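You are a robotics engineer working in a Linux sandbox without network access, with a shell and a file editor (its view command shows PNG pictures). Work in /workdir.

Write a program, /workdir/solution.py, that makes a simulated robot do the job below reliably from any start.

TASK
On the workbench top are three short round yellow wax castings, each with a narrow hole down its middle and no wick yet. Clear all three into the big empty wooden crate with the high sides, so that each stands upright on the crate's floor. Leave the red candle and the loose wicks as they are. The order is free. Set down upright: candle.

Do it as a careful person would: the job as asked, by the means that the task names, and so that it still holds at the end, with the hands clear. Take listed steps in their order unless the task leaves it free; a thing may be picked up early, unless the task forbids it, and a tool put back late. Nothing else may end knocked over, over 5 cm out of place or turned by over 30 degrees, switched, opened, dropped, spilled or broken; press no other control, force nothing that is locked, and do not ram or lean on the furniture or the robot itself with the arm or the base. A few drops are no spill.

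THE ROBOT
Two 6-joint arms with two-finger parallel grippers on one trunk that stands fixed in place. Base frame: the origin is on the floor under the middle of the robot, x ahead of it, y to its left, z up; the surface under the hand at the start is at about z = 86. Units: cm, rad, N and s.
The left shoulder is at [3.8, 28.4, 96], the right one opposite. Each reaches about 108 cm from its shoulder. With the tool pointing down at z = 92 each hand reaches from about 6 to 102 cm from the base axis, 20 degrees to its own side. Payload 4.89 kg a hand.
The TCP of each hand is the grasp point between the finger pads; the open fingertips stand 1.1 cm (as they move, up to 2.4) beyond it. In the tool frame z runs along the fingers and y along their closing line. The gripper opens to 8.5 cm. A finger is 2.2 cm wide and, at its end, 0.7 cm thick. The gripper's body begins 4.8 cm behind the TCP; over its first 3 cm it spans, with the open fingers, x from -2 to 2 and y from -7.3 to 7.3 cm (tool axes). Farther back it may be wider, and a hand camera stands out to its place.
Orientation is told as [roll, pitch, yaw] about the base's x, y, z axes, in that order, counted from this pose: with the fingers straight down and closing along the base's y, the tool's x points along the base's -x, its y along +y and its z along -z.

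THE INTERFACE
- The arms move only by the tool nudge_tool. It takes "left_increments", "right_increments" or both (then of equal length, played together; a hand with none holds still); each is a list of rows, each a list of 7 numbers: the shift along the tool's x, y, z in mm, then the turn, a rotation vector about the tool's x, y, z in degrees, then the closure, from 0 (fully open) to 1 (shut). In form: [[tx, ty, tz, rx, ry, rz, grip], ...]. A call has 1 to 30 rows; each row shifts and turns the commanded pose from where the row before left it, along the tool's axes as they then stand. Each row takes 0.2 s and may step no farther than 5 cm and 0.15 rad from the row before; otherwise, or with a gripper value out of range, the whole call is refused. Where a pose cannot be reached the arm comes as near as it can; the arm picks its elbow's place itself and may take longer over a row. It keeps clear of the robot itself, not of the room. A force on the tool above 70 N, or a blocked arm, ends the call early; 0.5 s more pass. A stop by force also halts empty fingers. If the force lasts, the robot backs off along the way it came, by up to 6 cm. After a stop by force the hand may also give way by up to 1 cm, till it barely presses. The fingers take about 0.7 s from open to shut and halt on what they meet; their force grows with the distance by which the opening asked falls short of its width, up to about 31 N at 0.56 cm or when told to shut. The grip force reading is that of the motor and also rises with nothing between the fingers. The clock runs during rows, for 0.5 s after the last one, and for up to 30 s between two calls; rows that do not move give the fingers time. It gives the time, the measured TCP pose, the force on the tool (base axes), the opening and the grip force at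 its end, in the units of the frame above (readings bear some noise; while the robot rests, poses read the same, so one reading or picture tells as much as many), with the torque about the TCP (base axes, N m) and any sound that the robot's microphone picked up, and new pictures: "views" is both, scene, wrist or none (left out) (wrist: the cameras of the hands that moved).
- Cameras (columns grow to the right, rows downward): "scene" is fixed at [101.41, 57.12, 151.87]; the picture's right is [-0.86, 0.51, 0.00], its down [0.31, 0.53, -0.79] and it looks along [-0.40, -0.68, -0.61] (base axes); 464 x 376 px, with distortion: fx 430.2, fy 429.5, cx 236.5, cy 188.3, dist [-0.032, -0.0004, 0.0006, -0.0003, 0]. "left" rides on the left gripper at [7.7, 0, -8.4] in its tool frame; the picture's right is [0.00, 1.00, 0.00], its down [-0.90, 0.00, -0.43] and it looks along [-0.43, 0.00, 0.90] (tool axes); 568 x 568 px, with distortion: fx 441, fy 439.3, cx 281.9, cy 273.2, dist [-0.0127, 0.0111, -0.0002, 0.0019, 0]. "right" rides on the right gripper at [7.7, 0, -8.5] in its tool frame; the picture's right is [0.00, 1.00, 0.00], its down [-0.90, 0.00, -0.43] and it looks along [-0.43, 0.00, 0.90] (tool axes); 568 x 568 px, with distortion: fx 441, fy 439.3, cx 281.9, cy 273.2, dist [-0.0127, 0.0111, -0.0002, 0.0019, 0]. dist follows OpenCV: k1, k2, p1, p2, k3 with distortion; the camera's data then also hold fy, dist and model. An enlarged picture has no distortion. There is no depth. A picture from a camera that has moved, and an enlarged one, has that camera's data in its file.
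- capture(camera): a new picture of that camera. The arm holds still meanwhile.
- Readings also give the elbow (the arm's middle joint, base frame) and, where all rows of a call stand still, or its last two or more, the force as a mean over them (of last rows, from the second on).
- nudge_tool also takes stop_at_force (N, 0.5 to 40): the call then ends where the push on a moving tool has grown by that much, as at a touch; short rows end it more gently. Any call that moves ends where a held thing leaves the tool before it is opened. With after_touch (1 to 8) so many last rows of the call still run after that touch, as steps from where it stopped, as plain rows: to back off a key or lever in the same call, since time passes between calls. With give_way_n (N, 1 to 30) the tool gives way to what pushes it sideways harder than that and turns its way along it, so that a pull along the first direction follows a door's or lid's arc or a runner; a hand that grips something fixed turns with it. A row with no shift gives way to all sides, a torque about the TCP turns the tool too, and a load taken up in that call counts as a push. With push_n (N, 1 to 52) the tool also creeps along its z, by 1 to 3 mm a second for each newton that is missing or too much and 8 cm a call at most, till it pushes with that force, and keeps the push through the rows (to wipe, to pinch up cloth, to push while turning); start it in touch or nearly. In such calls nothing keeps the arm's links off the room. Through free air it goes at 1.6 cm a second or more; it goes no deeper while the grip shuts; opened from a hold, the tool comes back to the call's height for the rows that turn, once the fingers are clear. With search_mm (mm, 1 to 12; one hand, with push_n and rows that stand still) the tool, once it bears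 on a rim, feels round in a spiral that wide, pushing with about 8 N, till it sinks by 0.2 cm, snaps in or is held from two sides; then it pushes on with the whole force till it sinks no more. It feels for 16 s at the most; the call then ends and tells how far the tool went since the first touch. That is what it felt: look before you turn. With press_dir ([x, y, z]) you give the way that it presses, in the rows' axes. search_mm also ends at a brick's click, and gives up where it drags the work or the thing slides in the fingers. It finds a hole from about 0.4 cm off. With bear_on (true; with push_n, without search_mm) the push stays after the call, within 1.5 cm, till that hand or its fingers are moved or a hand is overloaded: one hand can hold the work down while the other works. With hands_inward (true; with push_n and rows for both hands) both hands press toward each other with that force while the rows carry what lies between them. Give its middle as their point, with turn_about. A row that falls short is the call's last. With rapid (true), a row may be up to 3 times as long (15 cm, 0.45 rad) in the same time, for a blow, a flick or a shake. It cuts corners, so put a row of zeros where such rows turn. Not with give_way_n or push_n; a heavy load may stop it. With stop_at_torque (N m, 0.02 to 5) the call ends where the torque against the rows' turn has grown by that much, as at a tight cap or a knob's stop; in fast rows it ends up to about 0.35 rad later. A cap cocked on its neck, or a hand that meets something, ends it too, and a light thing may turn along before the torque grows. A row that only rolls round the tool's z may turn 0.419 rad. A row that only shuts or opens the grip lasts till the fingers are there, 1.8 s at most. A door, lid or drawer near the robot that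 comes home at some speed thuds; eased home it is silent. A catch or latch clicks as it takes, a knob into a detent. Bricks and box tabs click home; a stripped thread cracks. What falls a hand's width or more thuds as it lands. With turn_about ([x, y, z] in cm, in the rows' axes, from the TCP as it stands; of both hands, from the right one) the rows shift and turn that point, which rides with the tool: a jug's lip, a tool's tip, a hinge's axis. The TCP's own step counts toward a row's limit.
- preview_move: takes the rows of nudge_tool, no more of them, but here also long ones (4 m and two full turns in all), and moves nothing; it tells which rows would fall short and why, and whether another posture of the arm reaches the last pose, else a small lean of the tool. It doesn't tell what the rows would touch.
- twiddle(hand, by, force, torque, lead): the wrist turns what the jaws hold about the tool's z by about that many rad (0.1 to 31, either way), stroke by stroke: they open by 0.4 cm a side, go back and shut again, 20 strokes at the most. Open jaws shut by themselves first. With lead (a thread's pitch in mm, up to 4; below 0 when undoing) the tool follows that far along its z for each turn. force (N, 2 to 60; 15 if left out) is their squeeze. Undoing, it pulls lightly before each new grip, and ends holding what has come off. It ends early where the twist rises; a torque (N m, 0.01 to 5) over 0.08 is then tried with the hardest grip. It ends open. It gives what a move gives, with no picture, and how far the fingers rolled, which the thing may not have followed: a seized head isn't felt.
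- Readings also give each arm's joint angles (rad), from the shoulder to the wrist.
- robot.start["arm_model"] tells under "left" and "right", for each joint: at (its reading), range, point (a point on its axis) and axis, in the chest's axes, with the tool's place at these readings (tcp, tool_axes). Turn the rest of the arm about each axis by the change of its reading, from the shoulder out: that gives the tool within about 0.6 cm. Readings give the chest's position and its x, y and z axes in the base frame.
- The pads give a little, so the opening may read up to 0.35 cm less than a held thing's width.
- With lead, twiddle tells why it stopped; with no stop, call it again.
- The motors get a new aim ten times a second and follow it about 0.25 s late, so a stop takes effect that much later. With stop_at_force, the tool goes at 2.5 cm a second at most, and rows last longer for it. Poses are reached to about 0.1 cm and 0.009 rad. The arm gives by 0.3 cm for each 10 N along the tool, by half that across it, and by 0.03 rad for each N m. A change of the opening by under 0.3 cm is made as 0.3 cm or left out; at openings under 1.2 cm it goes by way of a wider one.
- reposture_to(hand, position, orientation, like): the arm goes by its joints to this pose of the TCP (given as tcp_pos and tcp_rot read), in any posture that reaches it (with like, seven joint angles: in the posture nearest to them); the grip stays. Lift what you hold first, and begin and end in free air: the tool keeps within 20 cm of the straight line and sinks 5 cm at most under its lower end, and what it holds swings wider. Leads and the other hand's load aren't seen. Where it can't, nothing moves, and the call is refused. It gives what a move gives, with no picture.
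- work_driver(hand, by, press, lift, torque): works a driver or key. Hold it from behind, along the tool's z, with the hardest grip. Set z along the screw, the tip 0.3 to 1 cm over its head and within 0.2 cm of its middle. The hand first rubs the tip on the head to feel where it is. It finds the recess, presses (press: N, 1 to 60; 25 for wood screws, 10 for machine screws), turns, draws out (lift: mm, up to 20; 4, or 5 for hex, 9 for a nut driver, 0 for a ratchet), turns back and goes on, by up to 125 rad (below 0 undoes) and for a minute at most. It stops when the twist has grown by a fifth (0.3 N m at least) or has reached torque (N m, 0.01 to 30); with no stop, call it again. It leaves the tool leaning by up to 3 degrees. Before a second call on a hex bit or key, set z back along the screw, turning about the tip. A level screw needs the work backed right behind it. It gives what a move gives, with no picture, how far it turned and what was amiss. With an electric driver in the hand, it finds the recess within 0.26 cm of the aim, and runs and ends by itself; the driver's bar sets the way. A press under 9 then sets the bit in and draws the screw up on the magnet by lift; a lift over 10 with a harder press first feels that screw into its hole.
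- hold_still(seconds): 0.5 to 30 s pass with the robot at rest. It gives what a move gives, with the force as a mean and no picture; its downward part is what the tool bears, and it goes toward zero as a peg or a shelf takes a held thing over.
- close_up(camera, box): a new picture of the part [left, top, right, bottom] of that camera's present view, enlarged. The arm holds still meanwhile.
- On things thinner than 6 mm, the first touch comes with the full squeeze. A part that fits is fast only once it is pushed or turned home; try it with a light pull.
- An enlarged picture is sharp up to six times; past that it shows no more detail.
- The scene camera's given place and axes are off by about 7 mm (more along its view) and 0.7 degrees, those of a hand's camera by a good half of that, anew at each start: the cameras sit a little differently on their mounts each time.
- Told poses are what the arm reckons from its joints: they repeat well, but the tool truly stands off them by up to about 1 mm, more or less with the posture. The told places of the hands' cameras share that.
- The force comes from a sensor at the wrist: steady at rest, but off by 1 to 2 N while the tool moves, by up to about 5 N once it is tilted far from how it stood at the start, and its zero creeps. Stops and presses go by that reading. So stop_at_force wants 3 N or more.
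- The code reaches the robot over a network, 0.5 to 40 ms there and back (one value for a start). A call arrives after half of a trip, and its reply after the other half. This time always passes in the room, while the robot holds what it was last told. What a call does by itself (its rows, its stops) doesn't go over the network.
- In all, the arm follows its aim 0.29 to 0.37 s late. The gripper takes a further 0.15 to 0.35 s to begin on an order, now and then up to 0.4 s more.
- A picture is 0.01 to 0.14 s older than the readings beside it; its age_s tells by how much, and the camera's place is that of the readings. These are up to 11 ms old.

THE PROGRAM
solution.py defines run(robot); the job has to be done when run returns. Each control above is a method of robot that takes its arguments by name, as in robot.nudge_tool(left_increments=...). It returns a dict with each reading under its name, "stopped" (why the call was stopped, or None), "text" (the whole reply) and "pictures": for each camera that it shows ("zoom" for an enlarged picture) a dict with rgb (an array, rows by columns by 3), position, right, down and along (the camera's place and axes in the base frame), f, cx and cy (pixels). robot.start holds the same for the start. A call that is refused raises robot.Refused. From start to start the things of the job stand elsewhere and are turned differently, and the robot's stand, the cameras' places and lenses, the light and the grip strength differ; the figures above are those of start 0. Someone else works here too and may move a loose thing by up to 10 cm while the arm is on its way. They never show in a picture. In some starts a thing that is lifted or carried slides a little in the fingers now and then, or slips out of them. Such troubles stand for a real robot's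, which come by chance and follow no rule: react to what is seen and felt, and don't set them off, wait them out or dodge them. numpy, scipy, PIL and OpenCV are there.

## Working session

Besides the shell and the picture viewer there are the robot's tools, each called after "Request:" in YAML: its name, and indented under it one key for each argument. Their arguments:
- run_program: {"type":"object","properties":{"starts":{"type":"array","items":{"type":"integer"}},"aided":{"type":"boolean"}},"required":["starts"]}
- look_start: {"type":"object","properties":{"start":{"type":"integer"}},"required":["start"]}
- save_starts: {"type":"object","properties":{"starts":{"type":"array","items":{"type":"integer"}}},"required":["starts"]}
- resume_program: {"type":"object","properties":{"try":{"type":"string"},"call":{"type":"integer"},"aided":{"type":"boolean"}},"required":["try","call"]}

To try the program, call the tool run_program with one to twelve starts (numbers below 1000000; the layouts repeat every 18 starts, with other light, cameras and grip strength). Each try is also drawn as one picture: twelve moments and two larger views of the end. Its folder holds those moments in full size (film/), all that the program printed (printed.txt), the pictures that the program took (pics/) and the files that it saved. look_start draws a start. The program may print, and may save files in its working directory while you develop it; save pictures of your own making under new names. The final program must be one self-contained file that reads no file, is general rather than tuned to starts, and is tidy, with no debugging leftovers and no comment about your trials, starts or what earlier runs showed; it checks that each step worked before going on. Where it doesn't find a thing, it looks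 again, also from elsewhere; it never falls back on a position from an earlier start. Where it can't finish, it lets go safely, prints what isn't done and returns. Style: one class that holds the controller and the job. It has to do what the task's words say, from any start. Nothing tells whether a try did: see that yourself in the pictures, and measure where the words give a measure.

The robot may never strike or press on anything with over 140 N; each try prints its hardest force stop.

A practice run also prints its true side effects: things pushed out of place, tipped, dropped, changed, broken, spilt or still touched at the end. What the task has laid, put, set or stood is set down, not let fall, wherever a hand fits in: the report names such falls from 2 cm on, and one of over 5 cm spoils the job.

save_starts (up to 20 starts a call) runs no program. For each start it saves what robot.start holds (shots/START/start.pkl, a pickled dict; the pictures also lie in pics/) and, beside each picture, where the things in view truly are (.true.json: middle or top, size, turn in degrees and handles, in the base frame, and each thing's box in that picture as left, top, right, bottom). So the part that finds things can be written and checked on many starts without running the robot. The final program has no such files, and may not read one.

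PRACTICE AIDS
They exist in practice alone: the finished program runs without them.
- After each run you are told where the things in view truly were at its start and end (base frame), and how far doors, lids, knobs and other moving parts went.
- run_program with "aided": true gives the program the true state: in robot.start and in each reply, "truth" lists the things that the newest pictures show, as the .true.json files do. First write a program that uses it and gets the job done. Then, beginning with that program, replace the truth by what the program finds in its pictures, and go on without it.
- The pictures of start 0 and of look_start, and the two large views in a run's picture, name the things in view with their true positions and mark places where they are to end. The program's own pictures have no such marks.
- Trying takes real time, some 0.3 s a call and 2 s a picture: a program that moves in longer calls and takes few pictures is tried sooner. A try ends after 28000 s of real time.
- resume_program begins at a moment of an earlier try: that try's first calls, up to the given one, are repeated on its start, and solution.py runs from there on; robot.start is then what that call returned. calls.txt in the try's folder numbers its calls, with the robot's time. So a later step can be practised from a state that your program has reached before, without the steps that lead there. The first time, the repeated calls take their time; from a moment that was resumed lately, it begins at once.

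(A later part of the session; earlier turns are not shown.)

```bash
cd /workdir/dev && wc -l core.py && sed -n 1,420p core.py
```

```text
1087 core.py
"""Clears the three yellow wax castings into the wooden crate, upright.

Lengths are in cm and angles in rad, in the base frame. A hand pose is a TCP
position, a yaw and a lean about the closing line of the fingers, which so
stays level. A positive lean brings the hand camera above the fingers.
"""
from contextlib import suppress
from itertools import product
from types import SimpleNamespace

import cv2
import numpy as np
from scipy import ndimage
from scipy.spatial.transform import Rotation

UP = np.array([0.0, 0.0, 1.0])
HANDS = {"left": 1, "right": -1}

BENCH = 86.0                    # height of the bench top
CLEAR = 97.0                    # everything on the bench is lower, with room to spare
SHELF = (88.0, 139.0)           # front edge and underside of the shelf over the bench
COUNT = 3
RADIUS, HEIGHT, DISH = 1.85, 5.15, 0.2      # a casting; its top is dished, its foot flat
CRATE = SimpleNamespace(half=np.array([16.0, 11.0]), wall=0.8, rim=7.0, floor=0.4)
TRAY = SimpleNamespace(half=np.array([10.3, 6.4]), wall=0.5, rim=1.4, floor=0.4)

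OPEN = 8.5
DARK = np.log(0.16)             # under this brightness a picture shows no colour
CAMERA = np.array([7.7, 0.0, -8.45])        # in the tool frame
# Spheres on a finger: out from the pad's face, back from its tip, spread across it, radius.
FINGER = [(0.38, 0.35, 0.75, 0.4), (0.38, 1.1, 0.75, 0.4), (0.45, 1.9, 0.75, 0.45), (0.6, 2.7, 0.8, 0.6),
          (0.9, 3.6, 0.7, 0.8), (1.6, 4.5, 0.7, 0.8), (2.5, 5.1, 0.7, 0.7)]
# Spheres on the gripper's body and its camera: centre in the tool frame, radius.
BODY = [(0, 0, -10.5, 4.2), (0, 0, -14, 4.2), (0, 0, -18.5, 4.3), (8.2, 0, -9.5, 3.2), (5.5, 0, -12.5, 3.0)]
SHOULDER, SHOULDER_RADIUS = 17.0, 7.0       # its housing stands out sideways, lower than the crate's rim
TRUNK = 17.5                    # the robot's own parts end behind this x, and the things on the bench begin
ACROSS = 34.0                   # the parked forearm is farther out than this
ELBOW, ELBOW_RADIUS = np.array([20.0, 31.0]), 9.0   # of the parked left arm
PARK = np.array([68.0, 44.0, 118.0, 0.0, 0.0])      # of the left hand; mirrored for the right
RISE = 6.0                      # a hand comes to its work and leaves it straight up, by this much
YAWS, LEANS = np.radians(np.arange(0, 360, 10)), np.radians(np.arange(-40, 61, 5))
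BEST_LEAN, STANDING_UP = np.radians(30), np.radians(50)
# Points of the bench to look at, and from how far.
SCAN = [(38, 0, 44), (62, 0, 40), (86, 0, 34), (38, 25, 42), (62, 28, 40), (86, 22, 34),
        (86, -22, 34), (62, -28, 40), (38, -25, 42)]
STEPS, PATIENCE = 80, 7
GRID_ORIGIN, GRID_SHAPE = np.array([10.0, -60.0, BENCH + 0.5]), (106, 121, 10)
CELLS = GRID_ORIGIN + np.moveaxis(np.indices(GRID_SHAPE), 0, -1)


class Trouble(Exception):
    """A step went wrong in a way that calls for a fresh look."""


def dot(a, b):
    return (a * b).sum(-1)


def norm(v):
    return np.linalg.norm(v, axis=-1)


def unit(v):
    return v / (norm(v)[..., None] + 1e-9)


def wrap(angle):
    return (angle + np.pi) % (2 * np.pi) - np.pi


def level(heading):
    """Level unit vectors with these headings."""
    return np.stack([np.cos(heading), np.sin(heading), np.zeros_like(heading)], -1)


def heading_of(v):
    return np.arctan2(v[..., 1], v[..., 0])


def orientation(yaw, lean):
    """Matrices whose columns are the tool's axes."""
    yaw, lean = np.broadcast_arrays(np.asarray(yaw, float), np.asarray(lean, float))
    back, cos, sin = -level(yaw), np.cos(lean)[..., None], np.sin(lean)[..., None]
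    return np.stack([cos * back + sin * UP, level(yaw + np.pi / 2), sin * back - cos * UP], -1)


def combinations(*axes):
    """Every combination of the given values, as one flat array for each axis."""
    return [grid.ravel() for grid in np.meshgrid(*axes, indexing="ij")]


def corner_distance(a, b):
    """Signed distance to the region where both a and b are negative."""
    return np.hypot(np.maximum(a, 0), np.maximum(b, 0)) + np.minimum(np.maximum(a, b), 0)


def fingertip(opening):
    """How far the fingertips stand beyond the TCP; they swing out as they close."""
    return np.sqrt(5.75 ** 2 - (opening / 2 - 0.57) ** 2) - 3.3


def half_height(axis):
    """How far a casting with this axis reaches below its middle."""
    up = np.minimum(np.abs(axis[..., 2]), 1)
    return HEIGHT / 2 * up + RADIUS * np.sqrt(1 - up ** 2)


def raised(poses, height):
    return poses + np.multiply.outer(height, [0, 0, 1, 0, 0])


def stands(casting):
    return abs(casting.axis[2]) > 0.5


class CastingJob:
    def __init__(self, robot):
        self.robot = robot
        self.now = dict(robot.start)
        self.random = np.random.default_rng(0)
        self.arms = {hand: self.measure_arm(robot.start, hand) for hand in HANDS}
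        self.closure = {hand: 0.0 for hand in HANDS}
        self.hand = self.parked = None
        self.held = None
        self.castings = []
        self.crate = self.tray = None
        self.surveyed = self.upset = False
        self.setbacks = self.regrips = 0
        self.trim = 0.0         # taken off the clutter's ample outline where no grip fits otherwise
        self.forget_clutter()
        self.tints, self.mounts = {}, {}
        for camera, picture in robot.start["pictures"].items():
            self.tints[camera] = self.bench_tint(picture)
            if camera in HANDS:
                self.mounts[camera] = self.calibrate(camera, picture)

    # ---------------------------------------------------------------- pictures

    def climb(self, score, start, spread, rounds=10, tries=48):
        """Maximises a score, given for rows of parameters, by a narrowing random search."""
        best, spread = np.array(start, float), np.array(spread, float)
        for _ in range(rounds):
            trial = best + spread * self.random.standard_normal((tries, len(best)))
            trial[0] = best
            elite = trial[np.argsort(-score(trial))[:tries // 8]]
            best, spread = elite.mean(0), 0.5 * (spread + elite.std(0))
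        return best, float(score(best[None])[0])

    @staticmethod
    def channels(picture, black=None, blur=1.3):
        """Red, green and blue with the camera's black level taken off, and that level."""
        light = (cv2.GaussianBlur(picture["rgb"].astype(np.float32), (0, 0), blur) / 255) ** 2.2
        if black is None:
            black = np.percentile(light[::3, ::3].reshape(-1, 3), 1, axis=0)
        return *np.moveaxis(np.maximum(light - 0.9 * black, 1e-4) ** (1 / 2.2), -1, 0), black

    def bench_tint(self, picture):
        """Gains for green and blue that give the bench its usual colour."""
        red, green, blue, _ = self.channels(picture)
        bench = (blue < 0.62 * red) & (green > 0.5 * red) & (red > 0.25)
        if bench.mean() < 0.1:
            return 1.0, 1.0
        return 0.645 / np.median((green / red)[bench]), 0.375 / np.median((blue / red)[bench])

    def calibrate(self, hand, picture):
        """The hand camera's offset from its told place (tool axes), from the pads it sees."""
        red, _, blue, _ = self.channels(picture)
        view = SimpleNamespace(**picture, maps=np.clip(red - blue, 0, 0.25).astype(np.float32))
        opening = self.now[hand + "_opening"]
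        inner, tip = opening / 2, fingertip(opening)
        edges = []
        for side, t in zip(*combinations([1, -1], np.linspace(0, 1, 8))):
            edges += [[0.9, side * (inner + 0.2 + 0.35 * t), tip - 0.1, 0.7, 0, 0.7]] * 2
            edges += [[0.7 - 1.3 * t, side * inner, tip, 0, -0.7 * side, 0.7],
                      [-1.1, side * inner, tip - 0.6 - 2.6 * t, -0.5, -0.85 * side, 0],
                      [1.1, side * (inner + 0.72), tip - 0.4 - 0.9 * t, 0.3, 0.95 * side, 0]]
        position, axes = self.tool(hand)
        edges = np.array(edges)
        points, outward = position + edges[:, :3] @ axes.T, edges[:, 3:] @ axes.T

        def contrast(offsets, gaps):
            at = points - (offsets @ axes.T)[:, None]
            steps = [self.sample(view, at + gap * outward) - self.sample(view, at - gap * outward)
                     for gap in gaps]
            return np.tanh(np.array(steps) / 0.15).mean((0, 2))

        coarse = np.stack(combinations(*[np.linspace(-1.2, 1.2, 13)] * 3), -1)
        start = coarse[contrast(coarse, (0.1, 0.2)).argmax()]
        offset, fit = self.climb(lambda x: contrast(x, (0.04, 0.1)), start, [0.15] * 3, 14)
        return offset if fit > 0.3 else np.zeros(3)

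    def develop(self, camera, picture, black=None, blur=1.3):
        """A view: the camera's data, and maps of waxiness, brightness and what isn't hidden.

        Waxiness is the lack of blue, which hardly changes with shading: about 0.62
        for the bench, 0.73 for wood, 0.87 for the wax and less for anything else.
        """
        view = SimpleNamespace(**{"fy": picture["f"], "dist": np.zeros(5), **picture})
        view.camera = camera
        red, green, blue, view.black = self.channels(picture, black, blur)
        green_gain, blue_gain = self.tints[camera]
        green = green_gain * green / red
        warm = np.clip(np.minimum(green - 0.34, 0.9 - green) / 0.06, 0, 1)
        waxiness = 0.4 + warm * np.clip(0.6 - blue_gain * blue / red, 0, 1)
        shown = np.ones(red.shape, np.uint8)
        if camera in HANDS:
            position, axes = self.tool(camera)
            view.position = view.position + axes @ self.mounts[camera]
            shown[int(view.cy + 0.6 * view.fy):] = 0
            for part in self.finger_parts(self.now[camera + "_opening"]):
                pixels = np.stack(self.project(view, position + part @ axes.T), -1)
                cv2.fillConvexPoly(shown, cv2.convexHull(pixels.astype(np.int32)), 0)
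        view.maps = np.dstack([waxiness, np.log(red + 0.05), shown]).astype(np.float32)
        return view

    @staticmethod
    def finger_parts(opening):
        """Corners (tool frame) of convex parts that cover what a hand camera sees of its hand."""
        inner, tip = opening / 2, fingertip(opening)
        outlines = [(1.25, [(-0.1, 0.1), (0.9, 0.1), (1.0, -3.9), (-0.1, -3.9)]),
                    (1.3, [(0.5, -1.2), (1.7, -1.7), (2.1, -3.6), (0.3, -3.9)]),
                    (2.1, [(0.1, -3.7), (2.6, -3.7), (3.6, -4.6), (3.6, -6.5), (-0.4, -6.5)])]
        return [np.array([[x, side * (inner + y), tip + z] for y, z in outline for x in (-half, half)])
                for half, outline in outlines for side in (1, -1)]

    @staticmethod
    def project(view, points):
        ray = points - view.position
        depth = np.maximum(ray @ view.along, 1e-3)
        x, y = (np.clip(ray @ axis / depth, -3, 3) for axis in (view.right, view.down))
        k1, k2, p1, p2, _ = view.dist
        r2 = np.minimum(x * x + y * y, 1.0)
        scale = 1 + k1 * r2 + k2 * r2 * r2
        return (view.f * (x * scale + 2 * p1 * x * y + p2 * (r2 + 2 * x * x)) + view.cx,
                view.fy * (y * scale + p1 * (r2 + 2 * y * y) + 2 * p2 * x * y) + view.cy)

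    def sample(self, view, points):
        """The view's maps where a 2-D array of points appears; zero outside the picture."""
        column, row = (c.astype(np.float32) for c in self.project(view, points))
        values = cv2.remap(view.maps, column, row, cv2.INTER_LINEAR)
        return np.moveaxis(values, -1, 0) if values.ndim == 3 else values

    def across(self, view, points, step):
        """Waxiness inside and outside an edge, its step in brightness, and whether it shows."""
        inside, outside = self.sample(view, points - step), self.sample(view, points + step)
        edge = np.tanh(np.abs(inside[1] - outside[1]) / 0.25)
        return inside[0], outside[0], edge, (inside[2] > 0.99) & (outside[2] > 0.99)

    # ---------------------------------------------------------------- castings

    @staticmethod
    def outline(eye, middles, axes):
        """Edge points of castings, their outward normals as seen from the eye, and the
        length that each stands for on the silhouette and on a rim inside it."""
        middles, axes = middles[:, None], axes[:, None]
        sideways = unit(np.cross(axes, eye - middles) + 1e-6)
        facing = np.cross(sideways, axes)
        angles = (np.arange(28)[:, None] + 0.5) * 2 * np.pi / 28
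        ring = np.cos(angles) * facing + np.sin(angles) * sideways
        pieces = []
        for end in (axes, -axes):
            points = middles + HEIGHT / 2 * end + RADIUS * ring
            sight = unit(eye - points)
            normals = np.cross(np.cross(axes, ring), sight)
            length = norm(normals) * RADIUS * 2 * np.pi / 28
            face, flank = dot(end, sight) > 0, dot(ring, sight) > 0
            normals = unit(normals) * np.sign(dot(normals, ring + end))[..., None]
            pieces.append((points, normals, length * (face != flank), length * (face & flank)))
        cos = np.minimum(RADIUS / (dot(facing, eye - middles) + 1e-9), 1)[..., None]
        for side in (sideways, -sideways):
            normals = cos * facing + np.sqrt(1 - cos ** 2) * side
            points = middles + RADIUS * normals + (np.arange(10)[:, None] - 4.5) * HEIGHT / 10 * axes
            length = norm(np.cross(axes, unit(eye - points))) * HEIGHT / 10 * (cos[..., 0] < 1)
            pieces.append((points, np.broadcast_to(normals, points.shape), length, 0 * length))
        return [np.concatenate(piece, 1) for piece in zip(*pieces)]

    def casting_match(self, view, middles, axes, slack=0.0, weights=(1.0, 0.2, 0.2)):
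        """How well castings in these poses fit the view: about 1 at best. The weights are
        those of the colour and the edge along the silhouette, and of the rim inside it."""
        points, normals, silhouette, rim = self.outline(view.position, middles, axes)
        pixel = norm(middles - view.position)[:, None, None] / view.f
        total = 0
        for gap in (2 * pixel + slack / 2, 4 * pixel + slack):
            inside, outside, edge, shown = self.across(view, points, gap * normals)
            colour = np.tanh((inside - np.maximum(outside, 0.6)) / 0.12)
            colour *= np.clip((inside - 0.7) / 0.08, 0, 1)
            gain = (shown * np.tensordot(weights, [silhouette * colour, silhouette * edge, rim * edge], 1)).sum(1)
            total += gain / np.maximum((shown * silhouette).sum(1), 0.6 * silhouette.sum(1))
        return total / 2

    def visible_share(self, view, casting):
        """How much of a casting's outline is in the picture, unhidden and lit."""
        points, _, silhouette, _ = self.outline(view.position, casting.middle[None], casting.axis[None])
        _, brightness, shown = self.sample(view, points)
        return float((shown * (brightness > DARK) * silhouette).sum() / silhouette.sum())

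    def fit_free(self, views, middle, axis, shift, turn, slack=0.0):
        """Refines a casting's middle and axis; returns them and the match."""
        def match(x):
            return np.mean([self.casting_match(v, x[:, :3], unit(x[:, 3:]), slack) for v in views], 0)

        best, fit = self.climb(match, [*middle, *axis], [shift] * 3 + [turn] * 3, 14, 64)
        return best[:3], unit(best[3:]), fit

    def resting(self, rows, up, perch=0.0):
        """Middles and axes of castings at rows of (x, y, heading), given the upward
        part of their axes and the height of what they rest on above the floor."""
        axes = np.sqrt(max(1 - up ** 2, 0)) * level(rows[:, 2]) + up * UP
        return np.c_[rows[:, :2], self.floor(rows[:, :2]) + perch + half_height(axes)], axes

    def fit_resting(self, view, row, up, perch=0.0):
        row, fit = self.climb(lambda x: self.casting_match(view, *self.resting(x, up, perch), 0.05),
                              row, [0.35, 0.35, 0.15], 7, 32)
        (middle,), (axis,) = self.resting(row[None], up, perch)
        return SimpleNamespace(middle=middle, axis=axis, perch=perch, fit=fit)

    def silhouette(self, view, middle, axis):
        """Pixels of a polygon just around a casting."""
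        points, normals, _, _ = self.outline(view.position, middle[None], axis[None])
        return cv2.convexHull(np.stack(self.project(view, (points + 0.3 * normals)[0]), -1).astype(np.int32))

    def wax_spots(self, view):
        """Places on the bench that the view shows mostly in the colour of wax."""
        x, y = np.meshgrid(np.arange(10, 116, 0.25), np.arange(-60, 61, 0.25), indexing="ij")
        waxiness, _, shown = self.sample(view, np.stack([x, y, np.full_like(x, BENCH + 3)], -1))
        wax = ndimage.gaussian_filter(np.clip((waxiness - 0.72) / 0.12, 0, 1) * shown, 4)[::3, ::3]
        best = np.argsort(-wax.ravel())[:min(700, (wax > 0.3).sum())]
        return np.c_[x[::3, ::3].ravel()[best], y[::3, ::3].ravel()[best]]

    def find_castings(self, view):
        """The castings that a view shows, the plainest first. In doubt they rest as they did before."""
        found = [(0.15, self.fit_resting(view, [*c.middle[:2], heading_of(c.axis)], c.axis[2], c.perch))
                 for c in self.castings]
        spots = self.wax_spots(view)
        for up, headings in ((1, 1), (0, 8)) if len(spots) else ():
            spot, heading = combinations(np.arange(len(spots)), np.arange(headings) * np.pi / 8)
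            rows = np.c_[spots[spot], heading]
            fits = self.casting_match(view, *self.resting(rows, up), 0.4)
            for _ in range(6):
                if fits.max() < 0.2:
                    break
                seed = rows[fits.argmax()]
                fits[norm(rows[:, :2] - seed[:2]) < 2.5] = 0
                found.append((0.05 * up, self.fit_resting(view, seed, up)))
        kept = []
        for _, casting in sorted(found, key=lambda pair: -pair[0] - pair[1].fit):
            if casting.fit > 0.5 and all(norm(casting.middle - k.middle) > 3.2 for k in kept):
                kept.append(casting)
        return kept

    def hole_depth(self, view, casting):
        """How far the hole in the end that faces the camera lies under that end's rim, or None."""
        middle, axis, fit = self.fit_free([view], casting.middle, casting.axis, 0.2, 0.05)
        middle, axis, fit = self.fit_free([view], middle, axis, 0.1, 0.02)
        end = axis * np.sign(axis @ (view.position - middle))
        sideways = unit(np.cross(end, view.position - middle))
        angles = np.arange(12)[:, None] * np.pi / 6
        ring = np.cos(angles) * sideways + np.sin(angles) * np.cross(sideways, end)
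        depth, shift = combinations(np.linspace(-0.4, 0.6, 51), np.linspace(-0.2, 0.2, 11))
        centres = middle + (HEIGHT / 2 - depth[:, None]) * end + shift[:, None] * sideways
        inner, outer = (self.sample(view, centres[:, None] + r * ring)[1].mean(1) for r in (0.09, 0.3))
        darkness = outer - inner
        if fit < 0.5 or darkness.max() < 0.06:
            return None
        return float(np.average(depth, weights=np.maximum(darkness - 0.6 * darkness.max(), 0)))

    # ------------------------------------------------------------ crate and tray

    def box_match(self, view, shape, poses, gaps):
        """How well open wooden boxes at rows of (x, y, yaw) fit, and the share that shows."""
        along = (np.arange(14) - 6.5) / 7.5
        local = np.array([[*(shape.half * (normal + t * np.array(normal[::-1]))), *normal]
                          for normal in ((1, 0), (-1, 0), (0, 1), (0, -1)) for t in along])
        axes = np.stack([level(poses[:, 2]), level(poses[:, 2] + np.pi / 2)], 1)
        middle = np.c_[poses[:, :2], np.full(len(poses), BENCH + shape.rim)][:, None]
        rim, normals = middle + local[:, :2] @ axes, local[:, 2:] @ axes
        silhouette = rim - shape.rim * UP * (dot(view.position - rim, normals) > 0)[..., None]
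        total = 0
        for gap in gaps:
            inside, outside, _, shown = self.across(view, silhouette, gap * normals)
            gain = np.tanh((inside - np.maximum(outside, 0.6)) / 0.06)
            for edge in (rim, rim - shape.wall * normals):
                gain += 0.3 * self.across(view, edge, min(gap, shape.wall / 2) * normals)[2]
            total += (gain * shown).sum(1) / np.maximum(shown.sum(1), 0.3 * len(local))
        return total / len(gaps), shown.mean(1)

    def fit_box(self, view, shape, start):
        pose, fit = self.climb(lambda x: self.box_match(view, shape, x, (0.2, 0.4))[0],
                               start, [0.7, 0.7, 0.05], 10, 32)
        share = float(self.box_match(view, shape, pose[None], (0.3,))[1][0])
        return SimpleNamespace(shape=shape, pose=pose, fit=fit, share=share, quality=fit * share)

    def find_box(self, view, shape):
        """The box of this shape that the view shows, or None."""
        x, y = np.meshgrid(np.arange(15, 110, 1.5), np.arange(-50, 51, 1.5), indexing="ij")
        waxiness, _, shown = self.sample(view, np.stack([x, y, np.full_like(x, BENCH + shape.rim)], -1))
        wood = ndimage.uniform_filter((waxiness > 0.66) * shown, 5) > 0.5
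        spot, yaw = combinations(np.arange(wood.sum()), np.radians(np.arange(0, 180, 6)))
        if not len(spot):
            return None
        coarse = np.c_[x[wood][spot], y[wood][spot], yaw]
        scores = []
        for chunk in np.array_split(coarse, len(coarse) // 4000 + 1):
            fit, share = self.box_match(view, shape, chunk, (1.0,))
            scores.append(fit * np.minimum(share + 0.3, 1))
        starts = coarse[np.argsort(-np.concatenate(scores))[:4]]
        box = max((self.fit_box(view, shape, start) for start in starts), key=lambda b: b.fit)
        return box if box.fit > 0.75 and box.quality > 0.62 else None

    @staticmethod
    def outside(box, points):
        """Signed level distance of points from the outer faces of a box."""
        offset = points[..., :2] - box.pose[:2]
        along, across = level(box.pose[2])[:2], level(box.pose[2] + np.pi / 2)[:2]
        return corner_distance(np.abs(offset @ along) - box.shape.half[0],
                               np.abs(offset @ across) - box.shape.half[1])

    def in_crate(self, points):
        return self.outside(self.crate, points) < 0 if self.crate else np.zeros(points.shape[:-1], bool)
```

```bash
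cd /workdir/dev && sed -n 420,760p core.py
```

```text
    def floor(self, points):
        """Height of the surface that a thing rests on at these places."""
        height = np.full(points.shape[:-1], BENCH)
        for box in filter(None, (self.crate, self.tray)):
            height[self.outside(box, points) < 0] = BENCH + box.shape.floor
        return height

    # ------------------------------------------------------------------- clutter

    def forget_clutter(self):
        self.solid, self.empty = np.zeros(GRID_SHAPE, bool), np.zeros(GRID_SHAPE, bool)
        self.clutter, self.bare = np.full(GRID_SHAPE, 20.0), np.zeros(GRID_SHAPE[:2])

    def carve(self, view):
        """Updates the distance to the other things on the bench: they may fill
        every cell through which no view has shown bench or wood."""
        shown = view.maps[..., 2].astype(np.uint8)
        for casting in self.castings:
            if (casting.middle - view.position) @ view.along > HEIGHT:
                cv2.fillConvexPoly(shown, self.silhouette(view, casting.middle, casting.axis), 0)
        foreign = cv2.morphologyEx((view.maps[..., 0] < 0.53) * shown, cv2.MORPH_OPEN, np.ones((4, 4)))
        plain = cv2.erode(1 - foreign, np.ones((5, 5))) * shown
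        marks = SimpleNamespace(**{**vars(view), "maps": np.dstack([foreign, plain]).astype(np.float32)})
        foreign, plain = self.sample(marks, CELLS.reshape(GRID_SHAPE[0], -1, 3)).reshape(2, *GRID_SHAPE)
        sight = view.position - CELLS
        at_rim = CELLS + sight * np.maximum(BENCH + CRATE.rim - CELLS[..., 2:], 0) / sight[..., 2:]
        self.empty |= (plain > 0.9) & ~self.in_crate(at_rim)
        self.solid |= (foreign > 0.5) & ~self.in_crate(at_rim)
        self.map_clutter()

    def map_clutter(self):
        filled = np.logical_or.accumulate((self.solid & ~self.empty)[..., ::-1], 2)[..., ::-1]
        filled &= ~self.in_crate(CELLS)
        if filled.any():
            depth = np.maximum(ndimage.distance_transform_edt(filled) - 1, 0)
            self.clutter = ndimage.distance_transform_edt(~filled) - 0.7 - depth
        self.bare = ndimage.distance_transform_edt(self.empty[..., 0])

    def bareness(self, points):
        """How far around points the bench is known to be free."""
        bare = ndimage.map_coordinates(self.bare, np.moveaxis(points[..., :2] - GRID_ORIGIN[:2], -1, 0), order=1)
        return np.minimum(bare, self.room(points[..., :3] * [1, 1, 0] + (BENCH + 1.5) * UP))

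    def room(self, points, ignore=None):
        """Distance from points to the nearest thing on the bench, but for one casting."""
        cells = np.moveaxis(points - GRID_ORIGIN, -1, 0)
        above = np.maximum(cells[2] - GRID_SHAPE[2] + 1, 0)
        clutter = ndimage.map_coordinates(self.clutter, cells, order=1, mode="nearest") + self.trim
        room = np.hypot(np.maximum(clutter, 0), above)
        room = np.minimum(room, corner_distance(SHELF[0] - points[..., 0], SHELF[1] - points[..., 2]))
        for box in filter(None, (self.crate, self.tray)):
            wall = np.abs(self.outside(box, points) + box.shape.wall / 2) - box.shape.wall / 2
            room = np.minimum(room, corner_distance(wall, points[..., 2] - BENCH - box.shape.rim))
        for casting in self.castings:
            if casting is not ignore:
                offset = points - casting.middle
                room = np.minimum(room, corner_distance(np.abs(offset @ casting.axis) - HEIGHT / 2,
                                                        norm(np.cross(offset, casting.axis)) - RADIUS))
        return room

    # ---------------------------------------------------------------- kinematics

    @staticmethod
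    def measure_arm(start, hand):
        """The lengths of an arm, from its model."""
        model = start["arm_model"][hand]
        point, axis = np.array(model["point"]), np.array(model["axis"])
        upper, fore = (norm(np.cross(point[b] - point[a], axis[1])) for a, b in ((1, 3), (3, 4)))
        return SimpleNamespace(base=point[0] + start["chest position"], reach=upper + fore,
                               offset=(point[5] - point[0]) @ axis[1],
                               link=abs((point[6] - point[5]) @ axis[5]),
                               tool=(model["tcp"] - point[5]) @ np.array(model["tool_axes"])[:, 2],
                               roll=model["range"][6][1])

    def tool(self, hand):
        """The measured TCP position and tool axes."""
        turn = Rotation.from_euler("xyz", self.now[hand + "_tcp_rot"]).as_matrix()
        return np.array(self.now[hand + "_tcp_pos"]), turn @ orientation(0, 0)

    def pose(self, hand):
        position, axes = self.tool(hand)
        pose = np.array([*position, heading_of(axes[:, 1]) - np.pi / 2, np.arctan2(axes[2, 0], -axes[2, 2])])
        return self.posture(hand, pose).poses

    def posture(self, hand, poses):
        """How the arm stands in these poses. A positive strain means that it can't, and
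        the poses come back with their yaws counted the way that the wrist has to roll."""
        arm = self.arms[hand]
        x, _, z = np.moveaxis(orientation(poses[..., 3], poses[..., 4]), -1, 0)
        wrist = poses[..., :3] - arm.tool * z
        radius = norm((wrist - arm.base)[..., :2])
        heading = heading_of(wrist - arm.base) - np.arcsin(np.clip(arm.offset / radius, -1, 1))
        side = level(heading + np.pi / 2)
        link = unit(np.cross(z, side))
        roll = np.arctan2(dot(np.cross(link, x), z), -dot(link, x))
        bend = wrist - arm.link * link
        joints = np.stack([wrist, bend, bend - arm.offset * side / 2, bend - arm.offset * side], -2)
        stretch = norm(joints[..., 3, :] - arm.base)
        excess = stretch - (arm.reach - 1.2)
        shoulder = arm.base + np.copysign(SHOULDER, arm.offset) * side
        shoulder_room = self.outside(self.crate, shoulder) if self.crate else TRUNK - shoulder[..., 0]
        strain = np.max([excess, 26 - stretch, 20 - radius, 30 * (np.abs(roll) - arm.roll + 0.2),
                         SHOULDER_RADIUS - shoulder_room, 6 - self.from_robot(hand, wrist),
                         6 - self.from_robot(hand, bend), 6 - self.from_robot(hand, poses)], 0)
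        poses = poses.copy()
        poses[..., 3] = heading + roll + wrap(poses[..., 3] - heading - roll)
        return SimpleNamespace(poses=poses, joints=joints, heading=heading, excess=excess, strain=strain)

    @staticmethod
    def from_robot(hand, points):
        """Distance of points on one arm from the trunk and from the other, parked arm."""
        place = points[..., :2] * [1, -HANDS[hand]]
        return np.min([place[..., 0] - TRUNK, ACROSS - place[..., 1], norm(place - ELBOW) - ELBOW_RADIUS], 0)

    def spheres(self, hand, poses, openings):
        """Centres and radii of spheres that cover the hand and the wrist."""
        rows = list(BODY)
        for opening in openings:
            inner, tip = opening / 2, fingertip(opening)
            rows += [[x * spread, side * (inner + out), tip - back, radius]
                     for out, back, spread, radius in FINGER for x in (-1, 0, 1) for side in (1, -1)]
            rows += [[0, y * (inner / 2 + 3.1), -6.6, 2.1] for y in np.linspace(-1, 1, 5)]
        rows = np.array(rows)
        turned = rows[:, :3] @ np.swapaxes(orientation(poses[..., 3], poses[..., 4]), -1, -2)
        centres = np.concatenate([poses[..., None, :3] + turned, self.posture(hand, poses).joints], -2)
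        return centres, np.r_[rows[:, 3], [5.5] * 4]

    def leeway(self, hand, poses, openings, ignore=None):
        """Room around the hand in poses that it comes to from above; negative if out of reach."""
        reached = self.posture(hand, np.stack([poses, raised(poses, RISE)])).strain.max(0) < 0
        centres, radii = self.spheres(hand, poses[reached], openings)
        over_floor = centres[..., 2] - self.floor(centres) - radii
        room = self.room(centres, ignore)
        room[:, :-2] = np.minimum(room, self.from_robot(hand, centres))[:, :-2]
        leeway = np.full(len(poses), -1.0)
        leeway[reached] = np.minimum(room - radii, 3 * over_floor - 0.6).min(-1)
        return leeway

    def within_reach(self, hand, poses):
        """The poses, drawn toward the shoulder where the arm would be overstretched."""
        poses = poses.copy()
        for _ in range(3):
            posture = self.posture(hand, poses)
            poses[..., :3] -= np.maximum(posture.excess + 0.05, 0)[..., None] * 1.1 * level(posture.heading)
        return poses

    def aloft(self, hand, poses):
        """The poses, raised until the hand and its load are clear of all that is on the bench."""
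        centres, radii = self.spheres(hand, poses, [self.now[hand + "_opening"]])
        lowest = (centres[..., 2] - radii).min(-1)
        if self.held:
            middle, axis = self.carried(self.held, poses)
            lowest = np.minimum(lowest, middle[..., 2] - half_height(axis))
        return self.within_reach(hand, raised(poses, np.maximum(CLEAR - lowest, 0)))

    @staticmethod
    def carried(hold, poses):
        """Middle and axis of a casting that a hand in these poses holds."""
        axes = orientation(poses[..., 3], poses[..., 4])
        return poses[..., :3] + axes @ hold.middle, axes @ hold.axis

    # -------------------------------------------------------------------- motion

    def nudge(self, rows, **options):
        rows = [[*map(float, row), self.closure[self.hand]] for row in rows]
        self.now.update(self.robot.nudge_tool(**{self.hand + "_increments": rows}, **options))

    def jaws(self, opening):
        closure = float(np.clip(1 - opening / OPEN, 0, 1))
        if closure != self.closure[self.hand]:
            self.closure[self.hand] = closure
            self.nudge([[0] * 6])

    def check_grip(self):
        if self.held and self.now[self.hand + "_opening"] < self.held.width - 0.6:
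            self.held, self.upset = None, True
            raise Trouble("the casting slipped out of the fingers")

    def follow(self, waypoints, step=4.0, **options):
        """Moves the hand through poses. With stop_at_force, tells whether it touched."""
        path = np.vstack([self.pose(self.hand), waypoints])
        moves = np.diff(path, axis=0)
        marks = np.r_[0, np.cumsum(np.maximum(norm(moves[:, :3]) / step, norm(moves[:, 3:]) / 0.125))]
        stops = np.linspace(0, marks[-1], int(marks[-1] + 0.9) + 1)[1:]
        path = np.stack([np.interp(stops, marks, column) for column in path.T], -1)
        for first in range(0, len(path), 30):
            position, axes = self.tool(self.hand)
            rows = []
            for pose in path[first:first + 30]:
                following = orientation(*pose[3:])
                turn = Rotation.from_matrix(axes.T @ following).as_rotvec(degrees=True)
                rows.append([*(10 * (pose[:3] - position) @ axes), *turn])
                position, axes = pose[:3], following
            self.nudge(rows, **options)
            self.check_grip()
            if self.now["stopped"] and "stop_at_force" in options:
                return True
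            miss = self.pose(self.hand) - pose
            if self.now["stopped"] or norm(miss[:3]) > 0.8 or norm(wrap(miss[3:])) > 0.06:
                raise Trouble(self.now["stopped"] or "the arm fell short")
        return False

    def shaft(self, pose):
        """Poses from this one up into free air, the first stretch straight up."""
        top = self.aloft(self.hand, pose)
        return [pose, self.within_reach(self.hand, raised(pose, min(RISE, top[2] - pose[2]))), top]

    def rise(self):
        self.follow(self.shaft(self.pose(self.hand))[1:], 3.0)

    def route(self, start, goal):
        """A path through free air. A load is taken round other things rather than over them."""
        t = np.linspace(0, 1, 21)[:, None]

        def paths(bends):
            path = np.tile(start + t * (goal - start), (len(bends), 1, 1))
            path[..., :2] += 3 * t * (1 - t) * ((1 - t) * bends[:, None, :2] + t * bends[:, None, 2:])
            bearing = heading_of(path[..., :3] - self.arms[self.hand].base)
            path[..., 3] += bearing - np.linspace(bearing[:, 0], bearing[:, -1], len(t), axis=1)
            return self.within_reach(self.hand, path)

        def merit(bends):
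            path = paths(bends)
            lengths = norm(np.gradient(path[..., :3], axis=1))
            cost = lengths + 5 * np.maximum(self.posture(self.hand, path).strain, 0)
            if self.held:
                cost += 0.15 * lengths * np.maximum(8 - self.bareness(path), 0) ** 2
            return -cost.sum(1)

        length = norm(goal[:3] - start[:3])
        bends = self.climb(merit, np.zeros(4), [0.35 * length * (length > 12)] * 4)[0]
        return self.aloft(self.hand, paths(bends[None])[0])

    def travel(self, goal):
        """Goes up, across through free air, and down to a pose."""
        self.rise()
        goal, above, top = self.shaft(self.posture(self.hand, goal).poses)
        self.follow(self.route(self.pose(self.hand), top), 3.0 if self.held else 4.0)
        self.follow([above, goal], 2.5)

    def work_with(self, hand):
        """Parks the other hand out of this one's way."""
        other = next(other for other in HANDS if other != hand)
        if self.parked != other:
            self.hand, self.parked = other, None
            self.travel(PARK * [1, HANDS[other], 1, 1, 1])
        self.hand, self.parked = hand, other

    # ------------------------------------------------------------------- looking

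    def blocked(self, eye, point, ignore=None):
        """Whether something stands in the line of sight to a point."""
        sight = point + np.linspace(2.5, 12, 10)[:, None] * unit(eye - point)[..., None, :]
        return self.room(sight, ignore).min(-1) < 0.6

    def aim(self, point, distance, tilt=0.0, headings=YAWS, ignore=None):
        """Brings a hand camera to look at a point, from above or tilted toward one of some headings."""
        heading, flip, bearing = combinations(headings, [1, -1], np.radians([12, 20, 28]))
        eye = point - distance * (np.sin(tilt) * level(heading) - np.cos(tilt) * UP)
        yaw, lean = heading + np.pi * (flip > 0), bearing + flip * tilt
        wanted = np.c_[eye - orientation(yaw, lean) @ CAMERA, yaw, lean]
        options = []
        for hand in HANDS:
            poses = self.aloft(hand, wanted)
            shift = norm(poses - wanted)
            merit = self.convenience(hand, poses) - 0.2 * shift - np.abs(bearing - np.radians(20))
            merit -= 3 * self.blocked(eye, point, ignore)
            poses_ok = (self.leeway(hand, poses, [OPEN]) > 1) & (shift < 0.4 * distance)
            options += [(m, hand, pose) for m, pose in zip(merit[poses_ok], poses[poses_ok])]
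        if options:
            _, hand, pose = max(options, key=lambda option: option[0])
            self.work_with(hand)
            self.rise()
            self.jaws(OPEN)
            self.travel(pose)
        return bool(options)

    def look(self, boxes=False):
        """Takes a picture with the working hand and updates what is known."""
        self.now.update(self.robot.capture(camera=self.hand))
        view = self.develop(self.hand, self.now["pictures"][self.hand])
        if self.held:
            self.check_grip()
            self.measure_hold(view)
        if boxes:
            self.update_boxes(view)
        self.track(view)
        self.carve(view)
        return view

    def measure_hold(self, view):
        """Finds how the casting now sits in the fingers, and masks it out of the view."""
        position, axes = self.tool(self.hand)
        middle, axis = position + axes @ self.held.middle, axes @ self.held.axis
        back = np.cross(UP, axes[:, 1])
        unmasked = SimpleNamespace(**{**vars(view), "maps": np.maximum(view.maps, np.float32([0, -9, 1]))})

        def slid(x):
            turned = Rotation.from_rotvec(x[:, 2:] * axes[:, 1]).apply(axis)
            return middle - x[:, :1] * UP + x[:, 1:2] * back, turned

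        def match(x, slack=0.0):
            change = 0.02 * np.abs(x[:, 0]) + 0.35 * np.abs(x[:, 2])
            return self.casting_match(unmasked, *slid(x), slack, (0.5, 0.7, 0)) - change

        coarse = np.stack(combinations(np.arange(-0.6, 3.7, 0.3), np.arange(-1.6, 1.7, 0.2),
                                       np.radians(np.arange(-32, 33, 8))), -1)
        starts = [np.zeros(3), *coarse[np.argsort(-match(coarse, 0.12))[:3]]]
        best, fit = max((self.climb(match, start, [0.2, 0.12, 0.05]) for start in starts), key=lambda c: c[1])
        if fit > 0.35:
            (middle,), (axis,) = slid(best[None])
            self.held.middle, self.held.axis = (middle - position) @ axes, axis @ axes
        view.maps[..., 2] = cv2.fillConvexPoly(view.maps[..., 2].copy(), self.silhouette(view, middle, axis), 0)

    def update_boxes(self, view):
        """Keeps the best sighting of the crate and of the tray, and follows a crate that was shifted."""
        crate = self.find_box(view, CRATE)
        if crate and self.crate:
            shift = norm(crate.pose[:2] - self.crate.pose[:2])
            if 2 < shift < 15 or crate.quality > max(self.crate.quality, 0.9 * (shift >= 15)):
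                self.crate = crate
        self.crate = self.crate or crate
        trays = [tray for tray in (self.tray, self.find_box(view, TRAY))
                 if tray and not (self.crate and self.outside(self.crate, tray.pose) < TRAY.half[1] - 1)]
        self.tray = max(trays, key=lambda tray: tray.quality, default=None)

    def track(self, view):
        """Matches the castings in a view to the known ones, drops those that are gone, adds new ones."""
        found = self.find_castings(view)
        for old in self.castings:
            twins = [new for new in found if norm(new.middle - old.middle) < 2 and stands(new) == stands(old)]
            if twins:
                new = twins[0]
                found = [other for other in found if other is not new]
                old.seen = self.now["clock"]
                if self.visible_share(view, new) > 0.6:
                    old.middle, old.perch = new.middle, new.perch
                    old.axis = new.axis * np.copysign(1, new.axis @ old.axis)
            elif self.visible_share(view, old) > 0.8 and not self.blocked(view.position, old.middle, old):
                old.gone = self.casting_match(view, old.middle[None], old.axis[None], 0.5)[0] < 0.4
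```

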